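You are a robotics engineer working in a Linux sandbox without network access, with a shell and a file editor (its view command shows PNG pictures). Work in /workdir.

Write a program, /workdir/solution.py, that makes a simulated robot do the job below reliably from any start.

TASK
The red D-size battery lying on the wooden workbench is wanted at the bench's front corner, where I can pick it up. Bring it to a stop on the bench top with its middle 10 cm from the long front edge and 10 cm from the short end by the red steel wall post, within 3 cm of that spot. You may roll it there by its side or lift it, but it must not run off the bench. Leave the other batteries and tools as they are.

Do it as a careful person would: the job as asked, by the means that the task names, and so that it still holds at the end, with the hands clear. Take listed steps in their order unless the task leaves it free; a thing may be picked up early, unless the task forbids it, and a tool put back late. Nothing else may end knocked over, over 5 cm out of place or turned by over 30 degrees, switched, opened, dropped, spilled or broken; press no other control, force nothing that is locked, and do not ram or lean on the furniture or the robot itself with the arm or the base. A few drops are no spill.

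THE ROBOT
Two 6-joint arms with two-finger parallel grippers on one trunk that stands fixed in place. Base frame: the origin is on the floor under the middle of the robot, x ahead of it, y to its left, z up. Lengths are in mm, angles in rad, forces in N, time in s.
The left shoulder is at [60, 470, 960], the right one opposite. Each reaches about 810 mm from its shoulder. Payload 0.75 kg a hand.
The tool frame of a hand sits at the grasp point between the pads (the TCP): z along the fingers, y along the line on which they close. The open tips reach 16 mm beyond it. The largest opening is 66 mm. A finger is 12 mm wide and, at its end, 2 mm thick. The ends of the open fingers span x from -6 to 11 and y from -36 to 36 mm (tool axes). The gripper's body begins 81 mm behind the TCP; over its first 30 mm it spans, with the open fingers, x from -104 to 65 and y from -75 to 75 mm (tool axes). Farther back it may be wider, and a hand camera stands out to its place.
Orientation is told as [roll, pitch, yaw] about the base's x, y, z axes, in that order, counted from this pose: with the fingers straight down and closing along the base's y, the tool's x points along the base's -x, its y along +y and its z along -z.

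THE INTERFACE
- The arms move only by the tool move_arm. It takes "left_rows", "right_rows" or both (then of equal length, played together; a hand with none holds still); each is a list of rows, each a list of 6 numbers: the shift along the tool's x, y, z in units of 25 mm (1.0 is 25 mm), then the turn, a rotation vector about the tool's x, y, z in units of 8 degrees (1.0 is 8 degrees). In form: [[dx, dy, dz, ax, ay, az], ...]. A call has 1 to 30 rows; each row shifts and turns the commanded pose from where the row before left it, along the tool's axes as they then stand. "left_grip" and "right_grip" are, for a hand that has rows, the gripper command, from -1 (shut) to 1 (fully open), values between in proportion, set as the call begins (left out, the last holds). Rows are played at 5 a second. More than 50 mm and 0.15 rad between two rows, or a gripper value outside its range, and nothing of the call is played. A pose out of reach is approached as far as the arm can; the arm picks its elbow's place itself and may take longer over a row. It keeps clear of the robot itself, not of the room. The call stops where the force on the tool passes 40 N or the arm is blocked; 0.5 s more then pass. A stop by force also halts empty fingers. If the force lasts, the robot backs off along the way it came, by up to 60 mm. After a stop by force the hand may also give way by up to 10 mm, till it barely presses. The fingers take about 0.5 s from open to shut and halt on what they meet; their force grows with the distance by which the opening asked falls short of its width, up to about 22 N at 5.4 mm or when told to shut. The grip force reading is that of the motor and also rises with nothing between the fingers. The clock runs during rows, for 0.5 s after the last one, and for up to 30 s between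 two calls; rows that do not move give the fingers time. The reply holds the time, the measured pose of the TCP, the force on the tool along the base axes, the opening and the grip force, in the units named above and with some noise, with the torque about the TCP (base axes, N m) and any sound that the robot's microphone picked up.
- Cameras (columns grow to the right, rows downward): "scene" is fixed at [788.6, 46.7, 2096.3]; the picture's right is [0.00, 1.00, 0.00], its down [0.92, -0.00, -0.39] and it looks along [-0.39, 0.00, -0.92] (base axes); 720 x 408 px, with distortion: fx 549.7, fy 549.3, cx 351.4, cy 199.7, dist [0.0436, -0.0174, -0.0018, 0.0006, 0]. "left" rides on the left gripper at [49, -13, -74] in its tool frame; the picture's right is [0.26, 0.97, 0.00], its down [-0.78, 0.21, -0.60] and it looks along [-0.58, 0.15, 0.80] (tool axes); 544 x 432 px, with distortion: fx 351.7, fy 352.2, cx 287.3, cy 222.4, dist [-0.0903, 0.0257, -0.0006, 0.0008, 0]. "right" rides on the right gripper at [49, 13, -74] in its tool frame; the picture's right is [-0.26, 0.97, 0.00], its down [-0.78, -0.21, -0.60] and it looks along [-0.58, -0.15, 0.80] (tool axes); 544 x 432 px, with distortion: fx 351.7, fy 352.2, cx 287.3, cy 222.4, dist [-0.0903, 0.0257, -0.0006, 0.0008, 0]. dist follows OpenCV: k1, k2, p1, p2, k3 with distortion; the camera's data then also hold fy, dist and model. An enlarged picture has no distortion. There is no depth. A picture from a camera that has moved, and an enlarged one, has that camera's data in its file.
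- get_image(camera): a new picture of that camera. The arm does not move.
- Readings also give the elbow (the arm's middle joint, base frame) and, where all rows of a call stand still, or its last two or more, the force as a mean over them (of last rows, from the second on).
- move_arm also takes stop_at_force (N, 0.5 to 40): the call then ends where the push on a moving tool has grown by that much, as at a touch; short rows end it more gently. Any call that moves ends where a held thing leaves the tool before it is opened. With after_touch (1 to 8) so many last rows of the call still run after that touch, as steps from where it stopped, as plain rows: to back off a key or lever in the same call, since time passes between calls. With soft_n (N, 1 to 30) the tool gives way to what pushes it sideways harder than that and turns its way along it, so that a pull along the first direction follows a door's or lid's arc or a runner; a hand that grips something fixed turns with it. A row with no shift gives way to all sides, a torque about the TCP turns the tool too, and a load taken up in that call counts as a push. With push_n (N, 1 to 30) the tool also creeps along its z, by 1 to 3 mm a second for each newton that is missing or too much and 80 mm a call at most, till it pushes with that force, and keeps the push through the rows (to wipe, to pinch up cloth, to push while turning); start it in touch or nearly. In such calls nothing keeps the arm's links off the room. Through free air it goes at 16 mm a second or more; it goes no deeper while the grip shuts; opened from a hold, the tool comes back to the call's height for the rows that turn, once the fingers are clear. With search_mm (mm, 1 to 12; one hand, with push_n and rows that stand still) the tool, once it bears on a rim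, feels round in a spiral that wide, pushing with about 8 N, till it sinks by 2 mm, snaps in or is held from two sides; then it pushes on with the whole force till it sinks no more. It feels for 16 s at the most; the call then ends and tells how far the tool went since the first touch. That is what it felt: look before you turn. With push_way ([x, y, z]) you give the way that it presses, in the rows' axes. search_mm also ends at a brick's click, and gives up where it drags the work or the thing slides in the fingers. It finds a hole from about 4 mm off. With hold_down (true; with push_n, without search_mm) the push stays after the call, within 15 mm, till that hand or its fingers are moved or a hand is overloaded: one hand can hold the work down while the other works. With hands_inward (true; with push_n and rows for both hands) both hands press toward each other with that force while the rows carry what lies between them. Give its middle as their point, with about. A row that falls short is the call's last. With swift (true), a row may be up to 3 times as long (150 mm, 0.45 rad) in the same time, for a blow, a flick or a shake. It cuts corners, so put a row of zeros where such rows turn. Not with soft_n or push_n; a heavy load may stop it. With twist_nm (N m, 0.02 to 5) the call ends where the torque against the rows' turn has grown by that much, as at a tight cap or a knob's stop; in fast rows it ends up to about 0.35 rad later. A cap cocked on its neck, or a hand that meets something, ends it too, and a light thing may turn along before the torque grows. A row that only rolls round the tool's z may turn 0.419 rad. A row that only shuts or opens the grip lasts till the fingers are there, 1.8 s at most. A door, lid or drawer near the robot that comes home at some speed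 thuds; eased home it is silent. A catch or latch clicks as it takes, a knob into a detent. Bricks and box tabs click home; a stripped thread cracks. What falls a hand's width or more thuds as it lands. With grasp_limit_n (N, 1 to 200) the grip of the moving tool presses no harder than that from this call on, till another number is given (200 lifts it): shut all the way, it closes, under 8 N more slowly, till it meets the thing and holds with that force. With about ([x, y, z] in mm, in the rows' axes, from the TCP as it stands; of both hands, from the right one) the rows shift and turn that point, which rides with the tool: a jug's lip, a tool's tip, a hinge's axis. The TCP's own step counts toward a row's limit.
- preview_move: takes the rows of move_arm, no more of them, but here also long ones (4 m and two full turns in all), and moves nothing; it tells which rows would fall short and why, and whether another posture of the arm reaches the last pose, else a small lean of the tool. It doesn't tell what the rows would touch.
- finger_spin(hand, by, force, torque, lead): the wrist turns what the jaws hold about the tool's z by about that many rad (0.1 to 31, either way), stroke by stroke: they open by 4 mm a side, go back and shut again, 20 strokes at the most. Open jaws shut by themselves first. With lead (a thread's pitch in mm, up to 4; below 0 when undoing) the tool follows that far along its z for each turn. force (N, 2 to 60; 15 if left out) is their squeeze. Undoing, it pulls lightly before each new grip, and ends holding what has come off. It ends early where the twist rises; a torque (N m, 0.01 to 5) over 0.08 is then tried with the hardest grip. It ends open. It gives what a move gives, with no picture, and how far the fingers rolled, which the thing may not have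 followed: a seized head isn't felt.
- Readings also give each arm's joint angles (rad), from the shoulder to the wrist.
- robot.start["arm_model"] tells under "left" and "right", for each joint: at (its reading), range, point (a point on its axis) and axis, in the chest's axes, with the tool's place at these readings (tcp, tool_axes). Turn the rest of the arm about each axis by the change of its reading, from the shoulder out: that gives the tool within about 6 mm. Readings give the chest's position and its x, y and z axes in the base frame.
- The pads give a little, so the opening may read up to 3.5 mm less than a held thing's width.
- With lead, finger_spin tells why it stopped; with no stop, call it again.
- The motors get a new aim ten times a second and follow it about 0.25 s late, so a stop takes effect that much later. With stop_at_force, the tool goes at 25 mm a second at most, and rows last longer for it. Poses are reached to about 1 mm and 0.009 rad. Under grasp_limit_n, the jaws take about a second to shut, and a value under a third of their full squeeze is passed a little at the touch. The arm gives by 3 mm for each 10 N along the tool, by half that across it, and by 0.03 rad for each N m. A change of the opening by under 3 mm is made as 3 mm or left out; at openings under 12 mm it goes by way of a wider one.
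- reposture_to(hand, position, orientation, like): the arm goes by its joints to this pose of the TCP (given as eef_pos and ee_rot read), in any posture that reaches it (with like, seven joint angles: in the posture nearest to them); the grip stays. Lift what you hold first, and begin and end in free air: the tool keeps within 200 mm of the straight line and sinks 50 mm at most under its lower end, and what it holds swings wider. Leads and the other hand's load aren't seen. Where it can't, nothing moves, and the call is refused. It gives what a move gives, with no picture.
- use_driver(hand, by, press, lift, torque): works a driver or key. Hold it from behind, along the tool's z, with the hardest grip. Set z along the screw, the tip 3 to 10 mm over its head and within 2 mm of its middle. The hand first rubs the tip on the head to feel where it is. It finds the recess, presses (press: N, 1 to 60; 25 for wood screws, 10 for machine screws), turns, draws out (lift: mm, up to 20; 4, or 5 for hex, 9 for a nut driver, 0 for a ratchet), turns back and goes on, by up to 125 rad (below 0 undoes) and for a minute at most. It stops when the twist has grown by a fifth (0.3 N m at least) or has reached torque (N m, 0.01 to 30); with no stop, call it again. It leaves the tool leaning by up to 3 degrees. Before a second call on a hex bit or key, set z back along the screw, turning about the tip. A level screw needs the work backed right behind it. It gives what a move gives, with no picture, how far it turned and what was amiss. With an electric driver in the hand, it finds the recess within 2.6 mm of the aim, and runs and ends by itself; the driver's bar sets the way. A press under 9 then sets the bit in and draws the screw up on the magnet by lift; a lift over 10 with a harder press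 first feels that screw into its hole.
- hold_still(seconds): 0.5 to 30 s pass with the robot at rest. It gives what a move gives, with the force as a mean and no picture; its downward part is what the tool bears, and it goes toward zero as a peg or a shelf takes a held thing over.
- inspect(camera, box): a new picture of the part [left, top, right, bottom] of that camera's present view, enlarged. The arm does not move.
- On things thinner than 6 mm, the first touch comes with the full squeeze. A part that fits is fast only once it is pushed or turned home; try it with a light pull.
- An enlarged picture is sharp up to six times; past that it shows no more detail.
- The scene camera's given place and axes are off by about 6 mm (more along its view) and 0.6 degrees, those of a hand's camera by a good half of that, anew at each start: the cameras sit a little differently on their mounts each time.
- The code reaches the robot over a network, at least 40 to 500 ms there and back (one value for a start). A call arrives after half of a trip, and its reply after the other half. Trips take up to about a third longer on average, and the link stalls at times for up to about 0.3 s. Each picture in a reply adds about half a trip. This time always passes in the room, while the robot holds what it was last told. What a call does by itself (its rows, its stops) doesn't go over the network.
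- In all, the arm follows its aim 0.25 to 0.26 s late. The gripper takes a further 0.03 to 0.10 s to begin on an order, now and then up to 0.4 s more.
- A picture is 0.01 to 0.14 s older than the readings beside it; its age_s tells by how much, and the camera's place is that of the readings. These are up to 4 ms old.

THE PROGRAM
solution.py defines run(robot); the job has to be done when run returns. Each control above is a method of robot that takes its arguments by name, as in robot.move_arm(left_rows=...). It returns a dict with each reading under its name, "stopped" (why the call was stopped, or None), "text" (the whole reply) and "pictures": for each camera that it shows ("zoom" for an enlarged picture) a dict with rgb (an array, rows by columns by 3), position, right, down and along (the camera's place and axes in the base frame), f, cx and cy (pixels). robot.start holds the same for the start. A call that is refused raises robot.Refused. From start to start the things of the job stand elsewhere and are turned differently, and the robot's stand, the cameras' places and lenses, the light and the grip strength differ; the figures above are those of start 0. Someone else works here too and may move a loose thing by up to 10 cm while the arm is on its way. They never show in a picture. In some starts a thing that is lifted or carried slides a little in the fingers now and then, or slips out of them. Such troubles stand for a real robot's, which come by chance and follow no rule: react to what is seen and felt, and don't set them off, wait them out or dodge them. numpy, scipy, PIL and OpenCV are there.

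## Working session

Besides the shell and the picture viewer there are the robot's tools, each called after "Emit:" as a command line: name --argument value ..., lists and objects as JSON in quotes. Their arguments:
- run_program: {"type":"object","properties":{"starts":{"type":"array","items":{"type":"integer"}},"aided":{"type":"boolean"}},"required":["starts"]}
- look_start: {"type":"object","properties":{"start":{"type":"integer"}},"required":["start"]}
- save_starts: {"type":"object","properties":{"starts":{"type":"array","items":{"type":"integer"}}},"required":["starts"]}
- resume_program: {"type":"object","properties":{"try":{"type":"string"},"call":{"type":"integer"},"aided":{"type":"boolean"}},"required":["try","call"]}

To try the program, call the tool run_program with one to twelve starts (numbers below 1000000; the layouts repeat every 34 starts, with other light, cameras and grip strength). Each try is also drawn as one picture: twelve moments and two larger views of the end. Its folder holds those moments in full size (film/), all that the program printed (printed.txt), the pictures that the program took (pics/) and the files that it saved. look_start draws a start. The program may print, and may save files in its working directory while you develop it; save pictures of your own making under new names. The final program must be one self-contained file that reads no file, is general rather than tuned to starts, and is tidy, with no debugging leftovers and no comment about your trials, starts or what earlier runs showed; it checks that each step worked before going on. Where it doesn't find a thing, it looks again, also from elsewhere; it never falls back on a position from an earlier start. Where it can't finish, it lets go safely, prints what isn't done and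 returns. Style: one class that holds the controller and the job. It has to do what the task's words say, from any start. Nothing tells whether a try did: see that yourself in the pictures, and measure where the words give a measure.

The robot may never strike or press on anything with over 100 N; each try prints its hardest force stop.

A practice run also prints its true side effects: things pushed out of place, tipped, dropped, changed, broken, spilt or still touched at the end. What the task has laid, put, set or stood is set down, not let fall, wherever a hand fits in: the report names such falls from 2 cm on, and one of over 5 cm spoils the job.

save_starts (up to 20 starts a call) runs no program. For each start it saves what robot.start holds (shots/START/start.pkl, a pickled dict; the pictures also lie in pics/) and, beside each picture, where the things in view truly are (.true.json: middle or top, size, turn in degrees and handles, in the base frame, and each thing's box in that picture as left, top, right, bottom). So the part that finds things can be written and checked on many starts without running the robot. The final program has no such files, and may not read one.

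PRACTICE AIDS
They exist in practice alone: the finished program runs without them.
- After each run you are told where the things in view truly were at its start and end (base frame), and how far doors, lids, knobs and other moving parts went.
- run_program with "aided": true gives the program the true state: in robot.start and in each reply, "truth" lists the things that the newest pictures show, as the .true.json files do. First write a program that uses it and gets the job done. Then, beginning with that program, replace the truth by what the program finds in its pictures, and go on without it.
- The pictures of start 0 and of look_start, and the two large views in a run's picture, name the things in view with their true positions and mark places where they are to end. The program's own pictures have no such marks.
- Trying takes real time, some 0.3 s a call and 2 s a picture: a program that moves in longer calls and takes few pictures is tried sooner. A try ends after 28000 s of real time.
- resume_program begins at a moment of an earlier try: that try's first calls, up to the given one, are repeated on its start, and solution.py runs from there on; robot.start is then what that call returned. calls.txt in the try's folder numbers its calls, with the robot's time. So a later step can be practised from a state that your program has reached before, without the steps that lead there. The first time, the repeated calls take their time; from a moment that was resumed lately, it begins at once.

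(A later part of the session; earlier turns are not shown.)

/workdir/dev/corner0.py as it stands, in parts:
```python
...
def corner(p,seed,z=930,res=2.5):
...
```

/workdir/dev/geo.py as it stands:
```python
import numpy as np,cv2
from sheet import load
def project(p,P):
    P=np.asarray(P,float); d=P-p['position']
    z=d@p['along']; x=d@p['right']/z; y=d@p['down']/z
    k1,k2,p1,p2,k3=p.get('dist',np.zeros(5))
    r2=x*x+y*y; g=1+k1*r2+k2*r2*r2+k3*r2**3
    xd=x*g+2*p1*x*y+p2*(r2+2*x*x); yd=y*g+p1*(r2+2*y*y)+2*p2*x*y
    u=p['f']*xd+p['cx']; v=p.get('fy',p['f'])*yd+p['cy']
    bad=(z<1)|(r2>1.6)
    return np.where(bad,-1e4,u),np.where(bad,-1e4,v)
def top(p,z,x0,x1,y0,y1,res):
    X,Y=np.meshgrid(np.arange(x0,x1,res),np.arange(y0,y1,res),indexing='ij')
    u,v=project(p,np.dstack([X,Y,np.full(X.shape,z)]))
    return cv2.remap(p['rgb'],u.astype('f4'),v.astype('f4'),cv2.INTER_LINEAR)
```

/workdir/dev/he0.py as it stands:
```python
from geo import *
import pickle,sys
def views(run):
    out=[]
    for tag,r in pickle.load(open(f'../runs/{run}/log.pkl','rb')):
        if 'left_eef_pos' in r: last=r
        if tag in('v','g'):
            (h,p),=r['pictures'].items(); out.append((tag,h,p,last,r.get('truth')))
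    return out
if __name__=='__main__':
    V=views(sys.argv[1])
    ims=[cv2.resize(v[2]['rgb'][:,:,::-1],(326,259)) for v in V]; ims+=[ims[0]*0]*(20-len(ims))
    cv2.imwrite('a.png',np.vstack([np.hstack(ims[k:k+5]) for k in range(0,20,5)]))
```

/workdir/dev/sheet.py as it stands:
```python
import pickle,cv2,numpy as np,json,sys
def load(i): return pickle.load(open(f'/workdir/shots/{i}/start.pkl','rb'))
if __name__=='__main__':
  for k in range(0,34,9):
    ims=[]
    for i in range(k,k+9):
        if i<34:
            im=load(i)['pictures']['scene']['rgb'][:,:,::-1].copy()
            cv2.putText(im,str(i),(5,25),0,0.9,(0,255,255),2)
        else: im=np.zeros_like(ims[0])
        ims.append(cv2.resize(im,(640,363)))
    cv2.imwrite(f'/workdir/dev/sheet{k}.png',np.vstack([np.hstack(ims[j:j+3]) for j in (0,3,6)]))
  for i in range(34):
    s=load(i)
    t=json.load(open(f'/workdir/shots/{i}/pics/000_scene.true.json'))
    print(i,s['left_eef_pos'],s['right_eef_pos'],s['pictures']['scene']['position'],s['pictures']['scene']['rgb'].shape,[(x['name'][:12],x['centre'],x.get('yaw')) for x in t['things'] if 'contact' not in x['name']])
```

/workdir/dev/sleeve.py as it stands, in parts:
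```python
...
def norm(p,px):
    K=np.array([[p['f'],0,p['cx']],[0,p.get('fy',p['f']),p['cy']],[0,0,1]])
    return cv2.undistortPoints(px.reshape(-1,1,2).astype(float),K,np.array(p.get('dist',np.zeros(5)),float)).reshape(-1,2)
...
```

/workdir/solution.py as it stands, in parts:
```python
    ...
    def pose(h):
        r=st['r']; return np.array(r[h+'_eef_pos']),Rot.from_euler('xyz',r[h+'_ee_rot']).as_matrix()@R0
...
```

```bash
cd /workdir/dev && python corner0.py | cut -c1-190; python - <<'E'
import json
for i in range(34):
    for c in ('scene','left','right'):
        t=[(x['centre'],x['yaw']) for x in json.load(open(f'/workdir/shots/{i}/pics/000_{c}.true.json'))['things'] if x['name']=='d-size battery' and x['centre'][2]<948]
        if c=='scene' and not t: print(i,'hidden in scene')
from sheet import load
import numpy as np
s=load(0)
for h in ('left','right'):
    m=s['arm_model'][h]; print(h,m)
E
```

```text
0 -46.0 [269. -51.] goal [411. -51.] batt uv [ 67. 355.] L 599 628 R 803 546 Lsh uv [-517.  221.] Ltcp [-122.  184.] 0.22 0.04
1 -45.5 [207. -61.] goal [349. -61.] batt uv [110. 294.] L 590 604 R 691 500 Lsh uv [-479.  271.] Ltcp [-464.  540.] 0.19 -0.03
2 0.0 [271.  95.] goal [371. 195.] batt uv [138. 170.] L 404 414 R 813 734 Lsh uv [-211.  375.] Ltcp [ 56. 307.] 0.22 0.06
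3 -44.0 [234. -83.] goal [375. -83.] batt uv [ 56. 322.] L 572 636 R 724 498 Lsh uv [-514.  268.] Ltcp [-510.  533.] 0.23 0.03
4 0.0 [320.  88.] goal [420. 188.] batt uv [ 93. 184.] L 404 457 R 821 749 Lsh uv [-260.  382.] Ltcp [ 33. 298.] 0.2 0.03
5 -44.5 [ 263. -119.] goal [ 405. -119.] batt uv [107. 196.] L 671 682 R 588 491 Lsh uv [-560.  273.] Ltcp [-130.  152.] 0.19 0.03
6 -44.0 [228. -97.] goal [369. -97.] batt uv [ 55. 227.] L 577 646 R 615 484 Lsh uv [-520.  283.] Ltcp [-116.  175.] 0.19 0.02
7 -46.0 [263. -48.] goal [405. -48.] batt uv [127. 165.] L 639 622 R 608 545 Lsh uv [-510.  222.] Ltcp [-93. 109.] 0.18 0.03
8 -44.5 [ 269. -127.] goal [ 411. -127.] batt uv [ 97. 217.] L 669 692 R 607 490 Lsh uv [-570.  274.] Ltcp [-131.  149.] 0.13 -0.02
9 0.0 [218.  75.] goal [318. 175.] batt uv [128. 233.] L 327 391 R 828 694 Lsh uv [-158.  395.] Ltcp [ 38. 256.] 0.23 0.05
10 -44.0 [227. -86.] goal [368. -86.] batt uv [ 64. 234.] L 577 635 R 630 492 Lsh uv [-511.  275.] Ltcp [-484.  542.] 0.17 -0.01
11 -45.5 [297. -92.] goal [438. -92.] batt uv [114. 232.] L 679 677 R 666 534 Lsh uv [-565.  230.] Ltcp [-157.  121.] 0.21 0.03
12 0.0 [259. 102.] goal [359. 202.] batt uv [ 90. 231.] L 319 401 R 853 736 Lsh uv [-199.  368.] Ltcp [ 22. 272.] 0.21 0.03
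13 -45.5 [ 256. -126.] goal [ 397. -126.] batt uv [165. 228.] L 726 684 R 613 481 Lsh uv [-559.  283.] Ltcp [-113.  153.] 0.2 0.04
14 -44.0 [ 269. -123.] goal [ 410. -123.] batt uv [ 84. 186.] L 656 688 R 579 493 Lsh uv [-567.  272.] Ltcp [-115.  138.] 0.16 0.02
15 -45.0 [ 290. -158.] goal [ 432. -158.] batt uv [ 82. 199.] L 693 729 R 583 485 Lsh uv [-607.  281.] Ltcp [-369.  519.] 0.17 0.02
16 -44.5 [ 275. -128.] goal [ 416. -128.] batt uv [102. 188.] L 681 695 R 582 494 Lsh uv [-575.  271.] Ltcp [-114.  131.] 0.18 0.03
17 -44.5 [ 337. -134.] goal [ 479. -134.] batt uv [ 18. 167.] L 643 734 R 601 536 Lsh uv [-623.  231.] Ltcp [-194.  111.] 0.14 0.0
18 -44.5 [269. -54.] goal [411. -54.] batt uv [ 97. 179.] L 616 630 R 622 543 Lsh uv [-519.  223.] Ltcp [-90. 103.] 0.16 0.01
19 -45.5 [ 273. -116.] goal [ 414. -116.] batt uv [ 80. 180.] L 650 684 R 581 500 Lsh uv [-565.  264.] Ltcp [-138.  145.] 0.12 -0.02
20 -45.0 [238. -78.] goal [379. -78.] batt uv [154. 252.] L 666 634 R 655 505 Lsh uv [-513.  262.] Ltcp [-105.  152.] 0.24 0.06
21 -44.5 [ 256. -128.] goal [ 397. -128.] batt uv [ 73. 340.] L 637 686 R 720 480 Lsh uv [-562.  285.] Ltcp [-535.  552.] 0.23 0.03
22 -45.0 [ 272. -126.] goal [ 413. -126.] batt uv [ 62. 254.] L 633 692 R 647 492 Lsh uv [-571.  272.] Ltcp [-133.  147.] 0.19 0.01
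23 0.0 [275.  90.] goal [375. 190.] batt uv [ 53. 241.] L 301 421 R 844 731 Lsh uv [-215.  380.] Ltcp [ 98. 321.] 0.23 0.05
24 -44.5 [212. -82.] goal [354. -82.] batt uv [ 95. 247.] L 593 625 R 633 486 Lsh uv [-498.  282.] Ltcp [-103.  179.] 0.22 0.04
25 -44.5 [250. -57.] goal [392. -57.] batt uv [160. 268.] L 668 622 R 694 529 Lsh uv [-507.  238.] Ltcp [-98. 128.] 0.18 -0.0
26 -45.5 [ 248. -124.] goal [ 390. -124.] batt uv [ 57. 348.] L 613 679 R 728 477 Lsh uv [-553.  287.] Ltcp [-532.  556.] 0.2 0.02
27 -44.5 [270. -63.] goal [411. -63.] batt uv [ 45. 167.] L 573 638 R 610 537 Lsh uv [-525.  229.] Ltcp [-95. 108.] 0.14 -0.01
28 -45.0 [ 263. -128.] goal [ 405. -128.] batt uv [ 71. 237.] L 639 690 R 622 485 Lsh uv [-567.  279.] Ltcp [-499.  636.] 0.18 0.01
29 -44.5 [ 307. -158.] goal [ 448. -158.] batt uv [ 28. 263.] L 646 738 R 657 497 Lsh uv [-618.  270.] Ltcp [-203.  156.] 0.15 -0.01
30 -45.5 [228. -77.] goal [369. -77.] batt uv [183. 211.] L 691 628 R 607 499 Lsh uv [-506.  269.] Ltcp [-57. 137.] 0.18 0.01
31 0.0 [279.  53.] goal [379. 153.] batt uv [ 91. 218.] L 368 450 R 803 699 Lsh uv [-219.  417.] Ltcp [ -3. 262.] 0.17 0.0
32 1.0 [265.  63.] goal [365. 163.] batt uv [ 55. 215.] L 323 432 R 791 702 Lsh uv [-205.  407.] Ltcp [-32. 285.] 0.16 -0.01
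33 -45.0 [238. -73.] goal [380. -73.] batt uv [ 75. 307.] L 586 630 R 717 509 Lsh uv [-510.  258.] Ltcp [-502.  523.] 0.23 0.03
left {'at': [0.87755, 0.15691, 0.0, 1.18665, -0.00087, 1.80711, 0.87476], 'range': [[-3.05433, 3.05433], [-1.81514, 1.22173], [0.0, 0.0], [0.03491, 3.10669], [-3.05433, 3.05433], [-1.8326, 2.19911], [-3.05433, 3.05433]], 'point': [[60.0, 470.0, -48.1], [60.0, 470.0, 0.0], [60.0, 470.0, 0.0], [127.6, 388.7, 287.0], [252.1, 238.8, 332.0], [314.4, 163.9, 354.6], [313.8, 164.7, 249.8]], 'axis': [[0.0, 0.0, -1.0], [0.7691, 0.6391, 0.0], [0.0, 0.0, 0.0], [0.7691, 0.6391, 0.0], [-0.6227, 0.7494, -0.2252], [0.769, 0.6392, 0.0008], [0.0052, -0.0075, 1.0]], 'slides': [False, False, False, False, False, False, False], 'tcp': [313.4, 165.4, 154.8], 'tool_axes': [[-1.0, 0.0017, 0.0044], [0.0017, 1.0, 0.0075], [-0.0044, 0.0075, -1.0]]}
right {'at': [1.05749, 0.34523, 0.0, 0.91996, -0.00175, 1.89106, 1.05592], 'range': [[-3.05433, 3.05433], [-1.81514, 1.22173], [0.0, 0.0], [0.03491, 3.10669], [-3.05433, 3.05433], [-1.8326, 2.19911], [-3.05433, 3.05433]], 'point': [[60.0, -470.0, -48.0], [60.0, -470.0, 0.0], [60.0, -470.0, 0.0], [137.4, -332.7, 262.1], [231.0, -166.6, 322.3], [277.9, -83.5, 352.4], [277.3, -84.9, 247.7]], 'axis': [[0.0, 0.0, 1.0], [-0.8711, 0.4911, 0.0], [0.0, 0.0, 0.0], [-0.8711, 0.4911, 0.0], [0.4683, 0.8307, 0.3009], [-0.8709, 0.4915, -0.0016], [-0.0058, -0.0135, -0.9999]], 'slides': [False, False, False, False, False, False, False], 'tcp': [276.8, -86.2, 152.7], 'tool_axes': [[-1.0, -0.0002, 0.005], [-0.0003, 0.9999, -0.0135], [-0.005, -0.0135, -0.9999]]}
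```

```bash
mkdir -p /workdir/src && cd /workdir/src && cat > main.py <<'E'
"""Bring the red D-size battery to the front corner of the workbench.

The scene camera gives the rough places of the bench corner and the battery.  A hand then looks
at the bench from several sides, which calibrates its wrist and its camera on the wood grain and
fixes the corner.  The battery is gripped by its sides, carried low, set down by touch and looked
at again.  Lengths are in mm and angles in rad; a pose is a pair (position, axes as columns).
"""
from itertools import combinations, product
from types import SimpleNamespace as Record

import cv2
import numpy as np
from scipy.optimize import least_squares
from scipy.spatial.transform import Rotation

DEG = np.pi / 180
UP = np.array([0.0, 0.0, 1.0])
FINGERS_DOWN = np.diag([-1.0, 1.0, -1.0])

# The job, in the bench's frame: from the corner along the front edge, then along the short end.
SPOT = np.array([100.0, 100.0])
CLOSE_ENOUGH = 10.0
TOLERANCE = 30.0
POST_ZONE = (-55.0, 505.0)      # beside the short end, the post takes the room behind this point
USUAL_BENCH_HEIGHT = 920.0      # only where the search for the bench top begins
CLUTTER_HEIGHT = 42.0           # taken for whatever else lies near the battery

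# The battery, along its axis from its middle toward the white plus end.
RADIUS, HALF_LENGTH = 16.5, 30.5
SLEEVE, WHITE_BAND = (-27.5, 12.0), 19.0

# The arms.  Joints: heading, shoulder, elbow, forearm roll, wrist pitch, spin.
MAX_GAP = 66.0
MAX_STRETCH = 0.987
JOINT_LOW = np.array([-3.0, -1.5, 0.0, -1.5, 0.25, -2.4])
JOINT_HIGH = np.array([3.0, 1.38, 2.8, 1.5, 2.12, 2.4])
JOINT_PLAY = np.array([0.002, 0.018, 0.0095, 0.0, 0.004, 0.0])    # half the friction dead band
TAKE_UP = 10.0                  # how fast a reversing joint is led across its dead band
TUCK_RADIUS, TUCK_HEIGHT = 200.0, 170.0

# Heights over the bench, or over the grip pose.
VIEW_HEIGHT, NEAR_HEIGHT, CARRY_HEIGHT, TIP_HEIGHT = 115.0, 50.0, 16.0, 4.0

# Calibration views as (spin, tilt, roll in degrees, extra height).
TOUR = ((-120, 0, 0, 0), (-60, 0, 15, 0), (-30, 20, -12, -15), (0, -8, 0, 25),
        (30, 20, 12, -15), (60, 0, -15, 0), (120, 0, 0, 0))


class BatteryJob:
    """Finds the corner and the battery, moves the battery and checks the result."""

    def __init__(self, robot):
        self.robot = robot
        self.state = robot.start
        self.arms = [self._describe_arm(name) for name in ("left", "right")]
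        self.bench = None
        self.scene = None
        self.scene_shift = np.zeros(3)
        self.close_views = []
        self.hold = None

    # ------------------------------------------------------------------ the job

    def run(self):
        try:
            self._do_job()
        except (RuntimeError, self.robot.Refused) as trouble:
            print(f"Not done: the battery is not known to lie at the corner spot; {trouble}.")
            self._stand_down()

    def _do_job(self):
        battery = self._find_bench()
        self._measure_corner()
        if battery is not None:
            battery.centre = battery.centre + self.scene_shift
        for _ in range(4):
            miss = self._deliver(battery or self._search_by_hand())
            battery = self._survey()
            if miss is not None and (battery is None or self._miss(battery) < TOLERANCE):
                print(f"Done: the battery rests {miss:.0f} mm from the spot; the hands are clear.")
                return
        raise RuntimeError("repeated attempts did not get it there")

    def _deliver(self, battery):
        """Move the battery till a hand sees it at rest on the spot; return how far off it is."""
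        self.close_views = []
        arm = plan = None
        for _ in range(8):
            if plan is None:
                plan = self._plan(battery)
                arm = plan.arm
                self._calibrate(arm, battery.centre)
                battery = self._look_over(arm, battery.centre, plan.grip)
            if battery is None:
                return None
            if self._miss(battery) < CLOSE_ENOUGH:
                before, battery = battery, self._look_after_pause(arm)
                if battery is not None and self._moved(before, battery) < 2:
                    return self._miss(battery)
                continue
            plan = self._plan(battery)
            if plan.arm is not arm:
                plan = None
                continue
            plan, battery = self._line_up(plan, battery)
            if plan is not None:
                last_known = self._transfer(plan)
                battery = self._look(arm) or self._look_over(arm, last_known, self._pose(arm))
        return None

    def _line_up(self, plan, battery):
        """Hold the open hand just short of the grip; no plan if the battery has moved meanwhile."""
        arm = plan.arm
        self._travel(arm, self._backed(plan.grip))
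        seen = self._look_after_pause(arm)
        if seen is None:
            return None, battery
        if self._moved(battery, seen) > 6:
            return None, seen
        refined = self._plan(seen, like=plan)
        if refined.arm is not arm or refined.style != plan.style:
            return refined if False else None, seen
        return refined, seen

    def _transfer(self, plan):
        """Grip, carry and set down the battery; return where it was last known to be."""
        arm = plan.arm
        self._set_gap(arm, plan.gap)
        self._glide(arm, self._backed(plan.grip), within=2.5)
        if self._glide(arm, self._backed(plan.grip, 8), step=6, within=2.0):
            if self._glide(arm, plan.grip, step=3, within=1.2):
                self._set_gap(arm, 0)
        if self._holding(arm):
            self.hold = plan
            if self._carry(plan):
                self._set_down(plan)
        last_known = self._pose(arm)[0]
        self._let_go(arm, plan.gap)
        return last_known

    def _carry(self, plan):
        arm = plan.arm
        for position, axes in plan.route:
            self._glide(arm, (position, axes), step=8, within=3.0)
            if not self._holding(arm):
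                return False
        return True

    def _set_down(self, plan):
        """Lower the battery where it is, till the bench is felt or the pick-up height is passed."""
        arm, level = plan.arm, plan.grip[0][2]
        position, axes = self._pose(arm)
        self._glide(arm, (np.r_[position[:2], level + 7], axes), step=3)
        for _ in range(4):
            height = self._pose(arm)[0][2]
            free = self._glide(arm, (np.r_[position[:2], level - 2], axes), step=2, stop_at_force=6)
            reached = self._pose(arm)[0][2]
            if reached < level + 2 or not self._holding(arm) or (not free and reached > height - 1):
                return

    def _let_go(self, arm, gap):
        """Ease the fingers off, let the battery settle between them and draw back."""
        if self._holding(arm):
            self._set_gap(arm, self.state[f"{arm.name}_finger_gap"] + 7)
            self._set_gap(arm, gap)
            self.state = self.robot.hold_still(seconds=0.5)
        self.hold = None
        self._glide(arm, self._backed(self._pose(arm)), step=6)
        self._set_gap(arm, MAX_GAP)

    def _stand_down(self):
        try:
            if self.hold is not None:
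                self._set_down(self.hold)
                self._let_go(self.hold.arm, self.hold.gap)
            for arm in self.arms:
                self._tuck(arm)
        except (RuntimeError, self.robot.Refused) as trouble:
            print(f"The arms could not be drawn back: {trouble}.")
E
echo
```

```text
(no output)
```

```bash
cd /workdir/src && cat > main.py <<'E'
"""Bring the red D-size battery to the front corner of the workbench.

The scene camera gives the rough places of the bench corner and the battery.  A hand then looks
at the bench from several sides, which calibrates its wrist and its camera on the wood grain and
fixes the corner.  The battery is gripped by its sides, carried low, set down by touch and looked
at again.  Lengths are in mm and angles in rad; a pose is a pair (position, axes as columns).
"""
from itertools import combinations, product
from types import SimpleNamespace as Record

import cv2
import numpy as np
from scipy.optimize import least_squares
from scipy.spatial.transform import Rotation

DEG = np.pi / 180
UP = np.array([0.0, 0.0, 1.0])
FINGERS_DOWN = np.diag([-1.0, 1.0, -1.0])

# The job, in the bench's frame: from the corner along the front edge, then along the short end.
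SPOT = np.array([100.0, 100.0])
CLOSE_ENOUGH, TOLERANCE = 15.0, 30.0
POST_ZONE = (-55.0, 505.0)      # beside the short end, the post takes the room behind this point
USUAL_BENCH_HEIGHT = 920.0      # only where the search for the bench top begins
CLUTTER_HEIGHT = 42.0           # taken for whatever else lies near the battery

# The battery, along its axis from its middle toward the white plus end.
RADIUS, HALF_LENGTH = 16.5, 30.5
SLEEVE, WHITE_BAND = (-27.5, 12.0), 19.0

# The arms.  Joints: heading, shoulder, elbow, forearm roll, wrist pitch, spin.
MAX_GAP = 66.0
MAX_STRETCH = 0.987
JOINT_LOW = np.array([-3.0, -1.5, 0.0, -1.5, 0.25, -2.4])
JOINT_HIGH = np.array([3.0, 1.38, 2.8, 1.5, 2.12, 2.4])
JOINT_PLAY = np.array([0.002, 0.018, 0.0095, 0.0, 0.004, 0.0])    # half the friction dead band
TAKE_UP = 10.0                  # how fast a reversing joint is led across its dead band
TUCK_RADIUS, TUCK_HEIGHT = 200.0, 170.0

# Heights: of a look and of the finger tips over the bench, the others over the grip.
VIEW_HEIGHT, TIP_HEIGHT, NEAR_HEIGHT, CARRY_HEIGHT = 115.0, 4.0, 50.0, 16.0

# Calibration views: spin, tilt and roll in degrees, and extra height.
TOUR = ((-120, 0, 0, 0), (-60, 0, 15, 0), (-30, 20, -12, -15), (0, -8, 0, 25),
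        (30, 20, 12, -15), (60, 0, -15, 0), (120, 0, 0, 0))


class BatteryJob:
    """Finds the corner and the battery, moves the battery and checks the result."""

    def __init__(self, robot):
        self.robot = robot
        self.state = robot.start
        self.arms = [self._describe_arm(name) for name in ("left", "right")]
        self.bench = None               # origin (the corner of the top) and axes
        self.scene = None               # the last scene view with the arms drawn back
        self.scene_shift = np.zeros(3)  # from where the scene camera sees things to where they are
        self.close_views = []           # the hands' views of the battery's surroundings
        self.carrying = None            # the plan under which a hand holds the battery

    # ---------------------------------------------------------------- the job

    def run(self):
        try:
            self._do_job()
        except (RuntimeError, self.robot.Refused) as trouble:
            print(f"Not done: the battery is not known to lie on the corner spot ({trouble}).")
            self._stand_down()

    def _do_job(self):
        battery = self._find_bench()
        self._measure_corner()
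        if battery is not None:
            battery.centre = battery.centre + self.scene_shift
        for _ in range(4):
            miss = self._deliver(battery or self._search_by_hand())
            battery = self._survey()
            if miss is not None and (battery is None or self._miss(battery) < TOLERANCE):
                print(f"Done: the battery rests {miss:.0f} mm from the spot; the hands are clear.")
                return
        raise RuntimeError("repeated attempts did not bring it there")

    def _deliver(self, battery):
        """Work till a hand sees the battery at rest on the spot; return how far off it lies."""
        self.close_views = []
        arm = self._plan(battery).arm
        self._calibrate(arm)
        before, battery = None, self._look_over(arm, battery.centre)
        for _ in range(14):
            if battery is None:
                return None
            place = battery.centre
            steady = before is not None and np.linalg.norm(place - before.centre) < 3
            if self._miss(battery) < CLOSE_ENOUGH:
                if steady:
                    return self._miss(battery)
                self._wait(1.5)
            else:
                plan = self._plan(battery)
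                arm = plan.arm
                if steady and self._is_at(arm, self._backed(plan.grip), 12, 7 * DEG):
                    place = self._transfer(plan)
                else:
                    self._calibrate(arm)
                    self._travel(arm, self._backed(plan.grip))
            before, battery = battery, self._look(arm) or self._look_over(arm, place)
        return None

    def _transfer(self, plan):
        """Grip, carry and set down the battery; return where it was last known to be."""
        arm = plan.arm
        self._set_gap(arm, plan.gap)
        if (self._glide(arm, self._backed(plan.grip, NEAR_HEIGHT - 8), 6, within=2.0)
                and self._glide(arm, self._backed(plan.grip, 8), 6, within=2.0)
                and self._glide(arm, plan.grip, 3, within=1.2)):
            self._set_gap(arm, 0)
            if self._holding(arm):
                self.carrying = plan
                for pose in plan.route:
                    if not (self._glide(arm, pose, 8, within=3.0) and self._holding(arm)):
                        break
                self._set_down(plan)
        last_known = self._pose(arm)[0]
        self._let_go(plan)
        return last_known

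    def _set_down(self, plan):
        """Lower the held battery till the bench is felt or the height of the pick-up is reached."""
        arm, level = plan.arm, plan.grip[0][2]
        (x, y, _), axes = self._pose(arm)
        if self._holding(arm):
            self._glide(arm, (np.array([x, y, level + 8]), axes), 3)
        for _ in range(4):
            height = self._pose(arm)[0][2]
            if height < level + 1.5 or not self._holding(arm):
                return
            free = self._glide(arm, (np.array([x, y, level - 1]), axes), 2, stop_at_force=6)
            if not free and self._pose(arm)[0][2] > height - 1:
                return

    def _let_go(self, plan):
        """Ease the fingers off, let the battery settle between them and draw back."""
        arm = plan.arm
        if self.carrying is not None and self._holding(arm):
            self._set_gap(arm, self._gap(arm) + 7)
            self._set_gap(arm, max(plan.gap, self._gap(arm)))
            self._wait(0.5)
        self.carrying = None
        self._glide(arm, self._backed(self._pose(arm)), 6)
        self._set_gap(arm, MAX_GAP)

    def _stand_down(self):
        try:
            if self.carrying is not None:
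                self._set_down(self.carrying)
                self._let_go(self.carrying)
            for arm in self.arms:
                self._tuck(arm)
        except (RuntimeError, self.robot.Refused) as trouble:
            print(f"The arms could not be drawn back ({trouble}).")

    def _miss(self, battery):
        return np.linalg.norm(self._on_bench(battery.centre)[:2] - SPOT)

    def _on_bench(self, points):
        return (points - self.bench.origin) @ self.bench.axes

    def _from_bench(self, along, back, height=0.0):
        return self.bench.origin + np.stack(np.broadcast_arrays(along, back, height), -1) @ self.bench.axes.T

    # ---------------------------------------------------------------- finding the bench

    def _find_bench(self):
        """Place the corner roughly by the scene camera; return the battery if that shows too."""
        for heading in (None, 0.0, None):
            for arm in self.arms:
                self._tuck(arm, heading if self.bench is None and heading is not None and arm.shoulder[1] < 0 else None)
            view = self._view(self.robot.get_image(camera="scene")["pictures"]["scene"])
            self.bench = self._rough_corner(view)
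            if self.bench is not None:
                break
        else:
            raise RuntimeError("no corner of the bench is in sight")
        battery = self._battery_in_scene(view, height_doubt=25.0)
        if battery is not None:
            ray = self.bench.origin - view.eye
            self.bench.origin = view.eye + ray * (battery.centre[2] - RADIUS - view.eye[2]) / ray[2]
        return battery

    def _rough_corner(self, view):
        """The corner of the wooden top that points at the robot."""
        step, middle = 5.0, np.array([450.0, 0.0, USUAL_BENCH_HEIGHT])
        ticks = np.arange(-700, 701, step)
        tint, seen = self._tint(view, middle + np.stack(np.meshgrid(ticks, ticks, 0, indexing="ij"), -1)[:, :, 0])
        warmth = np.clip((tint[..., 0] + 0.1) * 500, 0, 255).astype(np.uint8)
        limit = cv2.threshold(warmth[seen], 0, 255, cv2.THRESH_OTSU)[0]
        votes = np.where(warmth > limit, 1, -1) * seen
        return self._fit_corner(votes, Record(origin=middle, axes=np.eye(3)), step, np.arange(0, 360, 1.5), 400, 20, 90)

    def _measure_corner(self):
        """Fix the corner by the camera of the nearer hand, which looks out over both edges."""
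        rough = self.bench.origin
        arm = min(self.arms, key=lambda a: np.linalg.norm(a.shoulder - self._from_bench(*SPOT)))
        views = self._calibrate(arm, find_level=True)
        ticks = np.arange(-280.0, 281.0)
        for place in (SPOT * 0.6, SPOT * 1.3, None):
            cells = self._from_bench(ticks[:, None], ticks[None, :])
            votes = np.clip(sum(self._wood_votes(view, cells) for view in views), -1, 1)
            bench = self._fit_corner(votes, self.bench, 1.0, np.arange(-4, 4.1, 0.25), 240, 8, 50)
            if bench is not None and np.linalg.norm(bench.origin - self.bench.origin) < 80:
                self.bench, self.scene_shift = bench, bench.origin - rough
                return
            if place is not None:
                views += self._tour(arm, self._from_bench(*place), TOUR[::2])
        raise RuntimeError("the edges of the bench could not be measured")

    def _fit_corner(self, votes, frame, step, angles, length, width, least):
        """Match two strips of wood, with none outside them, to a map of votes centred on the frame."""
        half, long, wide = len(votes) // 2, int(length / step), int(width / step)
        ticks = (np.arange(len(votes)) - half - 0.5) * step
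        best, best_score = None, 0
        for angle in angles:
            turn = cv2.getRotationMatrix2D((half, half), -angle, 1.0)
            turned = cv2.warpAffine(votes.astype(np.float32), turn, votes.shape)
            edges = []
            for size, across in (((wide, long), 1), ((long, wide), 0)):
                strip = cv2.boxFilter(turned, -1, size, anchor=(0, 0), normalize=False, borderType=cv2.BORDER_CONSTANT)
                edges.append(np.minimum(strip, -np.roll(strip, wide, across)) * step / wide)
            axes = frame.axes @ self._turn("Z", angle * DEG)
            along, back, _ = frame.origin @ axes
            facing = np.outer(along + ticks > -50, back + ticks > -50)
            score = (edges[0] + edges[1]) * (np.minimum(*edges) > least) * facing
            row, column = np.unravel_index(score.argmax(), score.shape)
            if score[row, column] > best_score:
                best_score = score[row, column]
                best = Record(origin=frame.origin + axes @ [ticks[row], ticks[column], 0], axes=axes)
        return best

    # ---------------------------------------------------------------- calibrating a hand

    def _calibrate(self, arm, find_level=False):
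        """Find the wrist's zeros and the camera's mount that make all views of the wood agree."""
        if arm.calibrated:
            return []
        views = []
        for place in (SPOT, SPOT + [30, 40]):
            views += self._tour(arm, self._from_bench(*place), TOUR)
            arm.calibrated = self._fit_hand(arm, views, 30.0 if find_level else 1.0)
            if arm.calibrated:
                return views
        raise RuntimeError(f"the {arm.name} camera's views of the bench do not agree")

    def _tour(self, arm, place, stations):
        views = []
        for spin, tilt, roll, extra in stations:
            self._travel(arm, self._view_pose(arm, place, VIEW_HEIGHT + extra, spin, tilt, roll), within=None)
            views.append(self._hand_view(arm))
        return views

    def _fit_hand(self, arm, views, level_doubt):
        doubt = np.array([0.035] * 3 + [3.5] * 3 + [0.006] * 3 + [level_doubt])
        first_level = self.bench.origin[2]
        ticks = np.arange(30.0, 260.0, 4.0)
        samples = [self._tint(view, self._from_bench(ticks[:, None], ticks[None, :])) for view in views]
        self.wood[arm.name] = np.median(np.concatenate([tint[seen] for tint, seen in samples]), axis=0)

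        def mismatch(guess, matches):
            values = guess * doubt
            arm.zero[3:], arm.mount = values[:3], values[3:9]
            self.bench.origin = np.r_[self.bench.origin[:2], first_level + values[9]]
            for view in views:
                self._place_camera(view)
            level = self.bench.origin[2]
            return np.concatenate([self._on_level(one, here, level) - self._on_level(other, there, level)
                                   for one, other, here, there in matches])[:, :2]

        def residuals(guess, matches, noise):
            gaps = mismatch(guess, matches) / noise
            size = np.linalg.norm(gaps, axis=1, keepdims=True) + 1e-9
            return np.r_[(gaps * np.sqrt(np.log1p(size ** 2)) / size).ravel(), guess]

        guess = np.zeros(10)
        for step, search, noise in ((1.2, 40, 6.0), (0.8, 18, 1.5), (0.8, 6, 0.6)):
            matches = self._match_grain(views, step, search)
            if len(matches) < 4:
                return False
            guess = least_squares(residuals, guess, args=(matches, noise)).x
            agree = np.linalg.norm(mismatch(guess, matches), axis=1) < 1.0
        return agree.sum() >= 40 and agree.mean() > 0.6

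    def _match_grain(self, views, step, search, half=20):
        """Pixels at which two views show the same patch of wood, for every pair of views."""
        ticks = np.arange(-search * step, 330.0, step)
        cells = self._from_bench(ticks[:, None], ticks[None, :])
        grains = [(view, *self._grain(view, cells)) for view in views]
        starts = range(search, len(ticks) - 2 * half - search, half)
        matches = []
        for (one, grain, wood), (other, other_grain, other_wood) in combinations(grains, 2):
            here, there = [], []
            for row, column in product(starts, starts):
                patch = np.s_[row:row + 2 * half + 1, column:column + 2 * half + 1]
                if not (wood[patch].all() and other_wood[row + half, column + half]):
                    continue
                window = other_grain[row - search:row + 2 * half + search + 1, column - search:column + 2 * half + search + 1]
                shift = self._peak(cv2.matchTemplate(window, grain[patch], cv2.TM_CCOEFF_NORMED))
                if shift is not None:
                    here.append(cells[row + half, column + half])
                    there.append(here[-1] + self.bench.axes[:, :2] @ (shift - search) * step)
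            if here:
                matches.append((one, other, self._project(one, np.array(here)), self._project(other, np.array(there))))
        return matches

    def _grain(self, view, cells):
        rgb, _ = self._sample(view, cells)
        shade = np.log(rgb.sum(axis=2) + 12)
        grain = cv2.GaussianBlur(shade, (0, 0), 1) - cv2.GaussianBlur(shade, (0, 0), 5)
        wood = (self._wood_votes(view, cells) > 0) & (np.linalg.norm(cells - view.eye, axis=2) < 360)
        wood = cv2.morphologyEx(wood.astype(np.uint8), cv2.MORPH_CLOSE, np.ones((5, 5)))
        wood = cv2.erode(wood, np.ones((9, 9))) > 0
        return np.clip(grain, -0.05, 0.05) * wood, wood

    @staticmethod
    def _peak(score):
        """Where a clear maximum lies, to a fraction of a cell."""
        row, column = np.unravel_index(score.argmax(), score.shape)
        if score[row, column] < 0.65 or not 0 < min(row, column) <= max(row, column) < len(score) - 1:
            return None
        low, top, high = np.array([score[row - 1:row + 2, column], score[row, column - 1:column + 2]]).T
        return np.array([row, column]) + (low - high) / (2 * (low + high - 2 * top) - 1e-9)

    # ---------------------------------------------------------------- finding the battery

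    def _survey(self):
        """Draw both arms back and look for the battery with the scene camera."""
        for arm in self.arms:
            self._tuck(arm)
        for _ in range(2):
            view = self._view(self.robot.get_image(camera="scene")["pictures"]["scene"])
            battery = self._battery_in_scene(view, height_doubt=0.5)
            if battery is not None:
                return battery
        return None

    def _battery_in_scene(self, view, height_doubt):
        """Enlarge each red patch on the bench, nearest the spot first, till one is the battery."""
        self.scene = view
        rows, columns = view.clear.shape
        for blob in sorted(self._red_blobs(view), key=self._miss)[:5]:
            column, row = np.clip(self._project(view, blob.centre), (60, 34), (columns - 60, rows - 34)).astype(int).tolist()
            reply = self.robot.inspect(camera="scene", box=[column - 60, row - 34, column + 60, row + 34])
            battery = self._battery_in(self._view(reply["pictures"]["zoom"]), height_doubt, 1.3)
            if battery is not None:
                self._hide(view, battery)
                return battery
        return None

    def _search_by_hand(self):
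        """Scan the bench with the cameras of both hands."""
        for arm in sorted(self.arms, key=lambda a: np.linalg.norm(a.shoulder - self._from_bench(*SPOT))):
            for along, back in ((100, 120), (100, 240), (100, 360), (220, 300), (220, 150)):
                place = self._from_bench(along, back)
                if np.linalg.norm(place - arm.shoulder) < 780:
                    self._calibrate(arm)
                    battery = self._look_over(arm, place, spins=(0,))
                    if battery is not None:
                        return battery
        raise RuntimeError("it is nowhere to be seen")

    def _look_over(self, arm, place, spins=(0, 40, -40)):
        """Look down on a place from several sides, following up any red patch seen near it."""
        spins, height, follow_ups = list(spins), VIEW_HEIGHT, 2
        while spins:
            self._travel(arm, self._view_pose(arm, place, height, spins[0]), within=None)
            view = self._hand_view(arm)
            battery = self._look(arm, view)
            if battery is not None:
                return battery
            leads = [blob.centre for blob in self._red_blobs(view) if 25 < np.linalg.norm((blob.centre - place)[:2]) < 160]
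            if leads and follow_ups:
                place, follow_ups = min(leads, key=lambda lead: np.linalg.norm(lead - place)), follow_ups - 1
            else:
                spins, height = spins[1:], VIEW_HEIGHT + 45
        return None

    def _look(self, arm, view=None):
        view = view or self._hand_view(arm)
        battery = self._battery_in(view, 1.0, 0.9)
        if battery is not None:
            self._hide(view, battery)
            self.close_views.append(view)
        return battery

    def _red_blobs(self, view):
        """Red patches on the bench that are no larger than the battery's sleeve."""
        rgb = cv2.GaussianBlur(view.rgb, (0, 0), 0.7)
        redness = rgb[..., 0] - 1.4 * rgb[..., 1]
        level = self.bench.origin[2] + RADIUS
        joined = cv2.morphologyEx((redness > 25).astype(np.uint8), cv2.MORPH_CLOSE, np.ones((5, 5)))
        _, labels, stats, middles = cv2.connectedComponentsWithStats(joined)
        blobs = []
        for label in 1 + np.flatnonzero(stats[1:, cv2.CC_STAT_AREA] > 40):
            patch = labels == label
            strong = patch & (redness > 0.4 * np.percentile(redness[patch], 90))
            pixels = np.argwhere(cv2.morphologyEx(strong.astype(np.uint8), cv2.MORPH_OPEN, np.ones((3, 3))))[:, ::-1]
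            centre = self._on_level(view, middles[label], level)
            depth = (centre - view.eye) @ view.axes[2]
            if depth > 0 and 250 < len(pixels) * (depth / view.f) ** 2 < 2600 and self._on_bench(centre)[:2].min() > -20:
                blobs.append(Record(centre=centre, outline=cv2.convexHull(pixels)[:, 0], depth=depth))
        return blobs

    def _battery_in(self, view, height_doubt, worst_fit):
        """The red patch, if any, that has the outline of the sleeve and a white band beside it."""
        found = [self._fit_sleeve(view, blob, height_doubt) for blob in self._red_blobs(view)]
        found = [battery for battery in found if battery.banded and battery.misfit < worst_fit]
        return min(found, key=lambda battery: battery.misfit, default=None)

    def _fit_sleeve(self, view, blob, height_doubt):
        angles = np.arange(0, 360, 10) * DEG
        directions = np.array([np.cos(angles), np.sin(angles)])
        extents = (blob.outline @ directions).max(axis=0) + 0.3

        def residuals(values):
            outline = self._project(view, self._rims(view, values[:3], values[3], SLEEVE))
            gaps = ((outline @ directions).max(axis=0) - extents) * blob.depth / view.f
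            return np.r_[gaps, (values[2] - blob.centre[2]) / height_doubt]

        def band_colour(values):
            arc = self._rims(view, values[:3], values[3], (WHITE_BAND - 3, WHITE_BAND + 3), share=0.5)
            rgb, seen = self._sample(view, arc[None])
            return np.median(rgb[0], axis=0)

        fits = []
        for yaw in np.arange(0, 360, 60) * DEG:
            start = blob.centre - np.mean(SLEEVE) * self._turn("Z", yaw)[:, 0]
            fit = least_squares(residuals, np.r_[start, yaw], x_scale=[1, 1, 1, 0.05], max_nfev=25)
            red, green, blue = band_colour(fit.x)
            fits.append(Record(centre=fit.x[:3], yaw=fit.x[3], misfit=np.sqrt(np.mean(fit.fun ** 2)),
                               banded=blue > 0.68 * red and green > 70, whiteness=green + blue))
        brightest = max(fit.whiteness for fit in fits)
        return min((fit for fit in fits if fit.whiteness > 0.85 * brightest), key=lambda fit: fit.misfit)

    @staticmethod
    def _rims(view, centre, yaw, stations, radius=RADIUS, share=1.0):
        """Points on the battery's side that faces the camera, at stations along its axis."""
        axis = np.array([np.cos(yaw), np.sin(yaw), 0.0])
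        toward = view.eye - centre
        toward = toward - axis * (toward @ axis)
        distance = np.linalg.norm(toward)
        angles = np.linspace(-share, share, 15)[:, None] * np.arccos(min(radius / distance, 1.0))
        arc = (np.cos(angles) * toward + np.sin(angles) * np.cross(axis, toward)) * radius / distance
        return centre + np.concatenate([arc + station * axis for station in stations])

    def _hide(self, view, battery):
        """Take the battery out of a view, so that it is not mapped as an obstacle."""
        pad = 3.0 if view.arm else 7.0
        ends = (-HALF_LENGTH - pad, HALF_LENGTH + pad)
        front = self._rims(view, battery.centre, battery.yaw, ends, RADIUS + pad)
        self._blank(view, self._project(view, np.r_[front, 2 * battery.centre - front]))

    # ---------------------------------------------------------------- pictures

    def _view(self, picture, arm=None):
        """A picture without distortion, with its camera's place and the part that can be used."""
        f, middle = picture["f"], np.array([picture["cx"], picture["cy"]])
        ideal = np.array([[f, 0, middle[0]], [0, f, middle[1]], [0, 0, 1]])
        lens = ideal.copy()
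        lens[1, 1] = picture.get("fy", f)
        rgb = np.asarray(picture["rgb"], np.float32)
        rgb = cv2.undistort(np.dstack([rgb, np.ones_like(rgb[..., 0])]), lens, np.array(picture.get("dist", [0] * 5), float), None, ideal)
        eye = np.array(picture["position"]) + (0 if arm else self.scene_shift)
        axes = np.array([picture[name] for name in ("right", "down", "along")])
        return Record(rgb=rgb[..., :3].copy(), clear=(rgb[..., 3] > 0.99).astype(np.uint8),
                      f=f, middle=middle, eye=eye, axes=axes, arm=arm)

    def _hand_view(self, arm):
        view = self._view(self.robot.get_image(camera=arm.name)["pictures"][arm.name], arm)
        position, axes = self._read_pose(arm)
        for side in (-1, 1):
            self._blank(view, self._project(view, position + self._finger(self._gap(arm), side, pad=5.0) @ axes.T))
        view.joints = self._inverse(arm, (position, axes))
        view.in_tool = ((view.eye - position) @ axes, view.axes @ axes)
        self._place_camera(view)
        return view

    def _place_camera(self, view):
        """Put a hand's camera where the calibration says that it was."""
        arm, (eye, axes) = view.arm, view.in_tool
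        position, tool = self._forward(arm, view.joints + arm.zero)
        view.eye = position + tool @ (eye + arm.mount[:3])
        view.axes = axes @ (tool @ Rotation.from_rotvec(arm.mount[3:]).as_matrix()).T

    @staticmethod
    def _blank(view, pixels):
        cv2.fillConvexPoly(view.clear, cv2.convexHull(np.round(pixels).astype(np.int32)), 0)

    @staticmethod
    def _project(view, points):
        local = (points - view.eye) @ view.axes.T
        return np.clip(view.middle + view.f * local[..., :2] / np.maximum(local[..., 2:], 1.0), -3e4, 3e4)

    @staticmethod
    def _on_level(view, pixels, level):
        rays = (pixels - view.middle) / view.f @ view.axes[:2] + view.axes[2]
        return view.eye + rays * (level - view.eye[2]) / rays[..., 2:]

    def _sample(self, view, cells):
        pixels = self._project(view, cells).astype(np.float32)
        return (cv2.remap(view.rgb, pixels, None, cv2.INTER_LINEAR),
                cv2.remap(view.clear, pixels, None, cv2.INTER_NEAREST) > 0)

    def _tint(self, view, cells):
        """Warmth and redness of the cells, both free of brightness, and which cells are seen."""
        rgb, seen = self._sample(view, cells)
        red, green, blue = np.moveaxis(np.log(cv2.GaussianBlur(rgb, (0, 0), 0.8) + 4), 2, 0)
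        return np.dstack([1.5 * green - blue - 0.5 * red, red - green]), seen

    def _wood_votes(self, view, cells):
        """Up to 1 where a cell has the colour of the bench, down to -1 where not, 0 where unseen."""
        tint, seen = self._tint(view, cells)
        warmth, redness = np.moveaxis(tint - self.wood[view.arm.name if view.arm else "scene"], 2, 0)
        margin = np.minimum.reduce([warmth + 0.09, 0.22 - warmth, 0.16 - np.abs(redness)])
        return np.clip(margin / 0.04, -1, 1) * seen

    # ---------------------------------------------------------------- planning

    def _map_room(self):
        """Return a function that tells how far points are from the clutter and the post."""
        step = 1.5
        ticks = np.arange(0.0, 600.0, step)
        cells = self._from_bench(ticks[:, None], ticks[None, :])
        taken = self._wood_votes(self.scene, cells) < 0
        if self.close_views:
            votes = np.array([self._wood_votes(view, cells) for view in self.close_views[-3:]])
            taken = np.where(votes.any(axis=0), votes.max(axis=0) <= 0, taken)
        taken[:16] = taken[:, :16] = False
        taken = cv2.morphologyEx(taken.astype(np.uint8), cv2.MORPH_OPEN, np.ones((7, 7)))
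        outside, inside = (cv2.distanceTransform(mask, cv2.DIST_L2, 5) for mask in (1 - taken, taken))
        distance = np.minimum(outside - inside, 200) * step

        def room(points):
            local = self._on_bench(points)
            index = np.clip(np.round(local[..., :2] / step), 0, len(ticks) - 1).astype(int)
            clutter = np.maximum(distance[index[..., 0], index[..., 1]], local[..., 2] - CLUTTER_HEIGHT)
            return np.minimum(clutter, self._post_room(points))
        return room

    def _post_room(self, points):
        local = self._on_bench(points)
        return np.maximum(local[..., 0] - POST_ZONE[0], POST_ZONE[1] - local[..., 1])

    def _plan(self, battery):
        """Choose the hand, the grip, the place to set the battery down and the way there."""
        room = self._map_room()
        options = []
        for arm, pitch, roll in product(self.arms, (0, 10, 20, 30, 38, 45), (0, -12, 12)):
            tilt = self._turn("YX", -pitch * DEG, roll * DEG) @ FINGERS_DOWN
            grips = self._grips(arm, battery, tilt, room)
            if grips:
                grip = min(grips, key=lambda option: option.cost)
                place, cost = self._placing(arm, grip, battery, room)
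                grip.place = place
                grip.cost += cost + 0.25 * pitch + 0.8 * abs(roll) + (0 if arm.calibrated else 12)
                options += [grip] if place is not None else []
        if not options:
            raise RuntimeError("neither hand can reach it")
        plan = min(options, key=lambda option: option.cost)
        plan.route = self._route(plan, battery, room)
        return plan

    def _grips(self, arm, battery, tilt, room):
        """All grips on the battery's sides at one tilt of the hand that the arm can make."""
        grips = []
        for end, skew, slide, gap in product((0, 180), (0, -9, 9, -18, 18), (0, -10, 10), (MAX_GAP, 54, 44)):
            if gap < 2 * RADIUS / np.cos(skew * DEG) + 20 * np.tan(abs(skew) * DEG) + 9:
                continue
            heading = battery.yaw + (end + skew) * DEG
            turn = self._turn("Z", heading)
            hand = self._hand(gap) @ tilt.T
            outward = np.cross(tilt[:, 1], [1.0, 0.0, 0.0] - tilt[:, 1] * tilt[0, 1])
            outward = np.cross([1.0, 0.0, 0.0], tilt[:, 1])
            outward = outward / outward[2]
            rise = max(0.0, TIP_HEIGHT - RADIUS - hand[:, 2].min())
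            middle = np.r_[battery.centre[:2], self.bench.origin[2] + RADIUS] + slide * self._turn("Z", battery.yaw)[:, 0]
            grip = (middle + turn @ outward * rise, turn @ tilt)
            near = self._backed(grip)
            if rise > 10 or not (self._reaches(arm, grip) and self._reaches(arm, near)):
                continue
            sweep = np.linspace(grip[0], near[0], 4)[:, None] + hand @ turn.T
            cost = (6 * max(0.0, 9 - room(sweep).min()) + 1.2 * abs(skew) + 0.6 * abs(slide) + 0.3 * (MAX_GAP - gap)
                    + 4 * abs(self._inverse(arm, grip)[5]) - 5 * self._is_at(arm, near, 12, 7 * DEG))
            grips.append(Record(arm=arm, grip=grip, gap=gap, heading=heading, cost=cost))
        return grips

    def _placing(self, arm, plan, battery, room):
        """The pose that lays the battery on the spot, or as near it as this grip reaches."""
        offset, hand = plan.grip[0] - battery.centre, self._hand(plan.gap)
        spots = sorted(product((0, -8, -25, -45), (0, 8, 35, 70)), key=np.linalg.norm)
        best = (None, np.inf)
        for shortfall in spots:
            miss = np.linalg.norm(shortfall)
            base_cost = miss if miss < CLOSE_ENOUGH - 4 else 40 + 0.2 * miss
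            middle = self._from_bench(*(SPOT + shortfall))
            if base_cost >= best[1] or miss > self._miss(battery) - CLOSE_ENOUGH / 2:
                break
            for angle in np.arange(-120, 121, 15):
                turn = self._turn("Z", angle * DEG)
                place = (np.r_[(middle + turn @ offset)[:2], plan.grip[0][2]], turn @ plan.grip[1])
                cost = base_cost + 0.05 * abs(angle)
                if cost < best[1] and self._reaches(arm, place) and self._reaches(arm, self._backed(place)):
                    cost += 6 * max(0.0, 12 - room(place[0] + hand @ place[1].T).min())
                    best = min(best, (place, cost), key=lambda option: option[1])
        return best

    def _route(self, plan, battery, room):
        """The low way with most room: straight or round the clutter, and only else over it."""
        (start, start_axes), (end, end_axes) = plan.grip, plan.place
        axis = self._turn("Z", battery.yaw)
        outline = np.array(list(product((-HALF_LENGTH, 0, HALF_LENGTH), (-RADIUS, RADIUS), (-RADIUS,))))
        load = np.r_[self._hand(2 * RADIUS), (battery.centre + outline @ axis.T - start) @ start_axes]
        vias = [(start + end) / 2] + [start + reach * self._turn("Z", angle)[:, 0]
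                                      for reach in (50, 110) for angle in np.arange(0, 360, 30) * DEG]
        halfway = self._line(plan.grip, plan.place, 2)[0][1]
        routes = []
        for lift, via, axes in product((CARRY_HEIGHT, CLUTTER_HEIGHT + 6), vias, (halfway, start_axes)):
            route = [(position + lift * UP, turn) for position, turn in (plan.grip, (via, axes), plan.place)]
            poses = self._line(route[0], route[1], 8) + self._line(route[1], route[2], 12)
            points = np.array([position + load @ turn.T for position, turn in poses])
            edge = self._on_bench(np.array([position for position, _ in poses]))[:, :2].min(axis=1)
            cost = (np.maximum(0, 14 - room(points).min(axis=1)).sum() + np.maximum(0, 45 - edge).sum()
                    + 30 * sum(not self._reaches(plan.arm, pose) for pose in poses[::2])
                    + 0.1 * (np.linalg.norm(via - start) + np.linalg.norm(end - via)) + 3 * lift)
            routes.append((cost, route))
        return min(routes, key=lambda option: option[0])[1]

    def _view_pose(self, arm, place, height, spin, tilt=0, roll=0):
        """A pose that points the hand at a place on the bench, leaning out as far as it must."""
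        place = np.r_[place[:2], self.bench.origin[2]]
        outward = self._turn("Z", np.arctan2(*(place - arm.shoulder)[1::-1]))
        for effort in range(0, 200, 5):
            lean, short = min(effort, 30), 2 * max(effort - 30, 0)
            axes = outward @ self._turn("YXZ", -(tilt + lean) * DEG, roll * DEG, spin * DEG) @ FINGERS_DOWN
            position = place + axes[:, 2] * height / axes[2, 2] - short * outward[:, 0]
            intrusion = 15 - self._post_room(position + self._hand(MAX_GAP) @ axes.T).min()
            pose = (position - max(0.0, intrusion) * self.bench.axes[:, 1], axes)
            if self._reaches(arm, pose, spare=8):
                return pose
        raise RuntimeError(f"the {arm.name} hand cannot look at the bench")

    @staticmethod
    def _backed(pose, height=NEAR_HEIGHT):
        """The pose drawn back along the fingers till it is so much higher."""
        position, axes = pose
        return position + axes[:, 2] * height / axes[2, 2], axes

    @staticmethod
    def _finger(gap, side, pad=0.0):
        share = np.linspace(0, 1, 8)[:, None]
        tip = np.array([[x, y, 16 + pad] for x in (-6 - pad, 11 + pad) for y in (-pad, 3 + pad)])
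        root = np.array([[x, y, -60] for x in (-16 - pad, 24 + pad) for y in (-pad, 30 + pad)])
        points = (tip + share[..., None] * (root - tip)).reshape(-1, 3)
        return (points + [0, gap / 2, 0]) * [1, side, 1]

    def _hand(self, gap):
        """Points on the fingers, the front of the gripper's body and the camera, in tool axes."""
        body = product(np.linspace(-104, 65, 7), np.linspace(-75, 75, 7), [-81])
        camera = product((38, 68), (-35, 0, 35), [-66])
        return np.r_[self._finger(gap, -1), self._finger(gap, 1), list(body), list(camera)]

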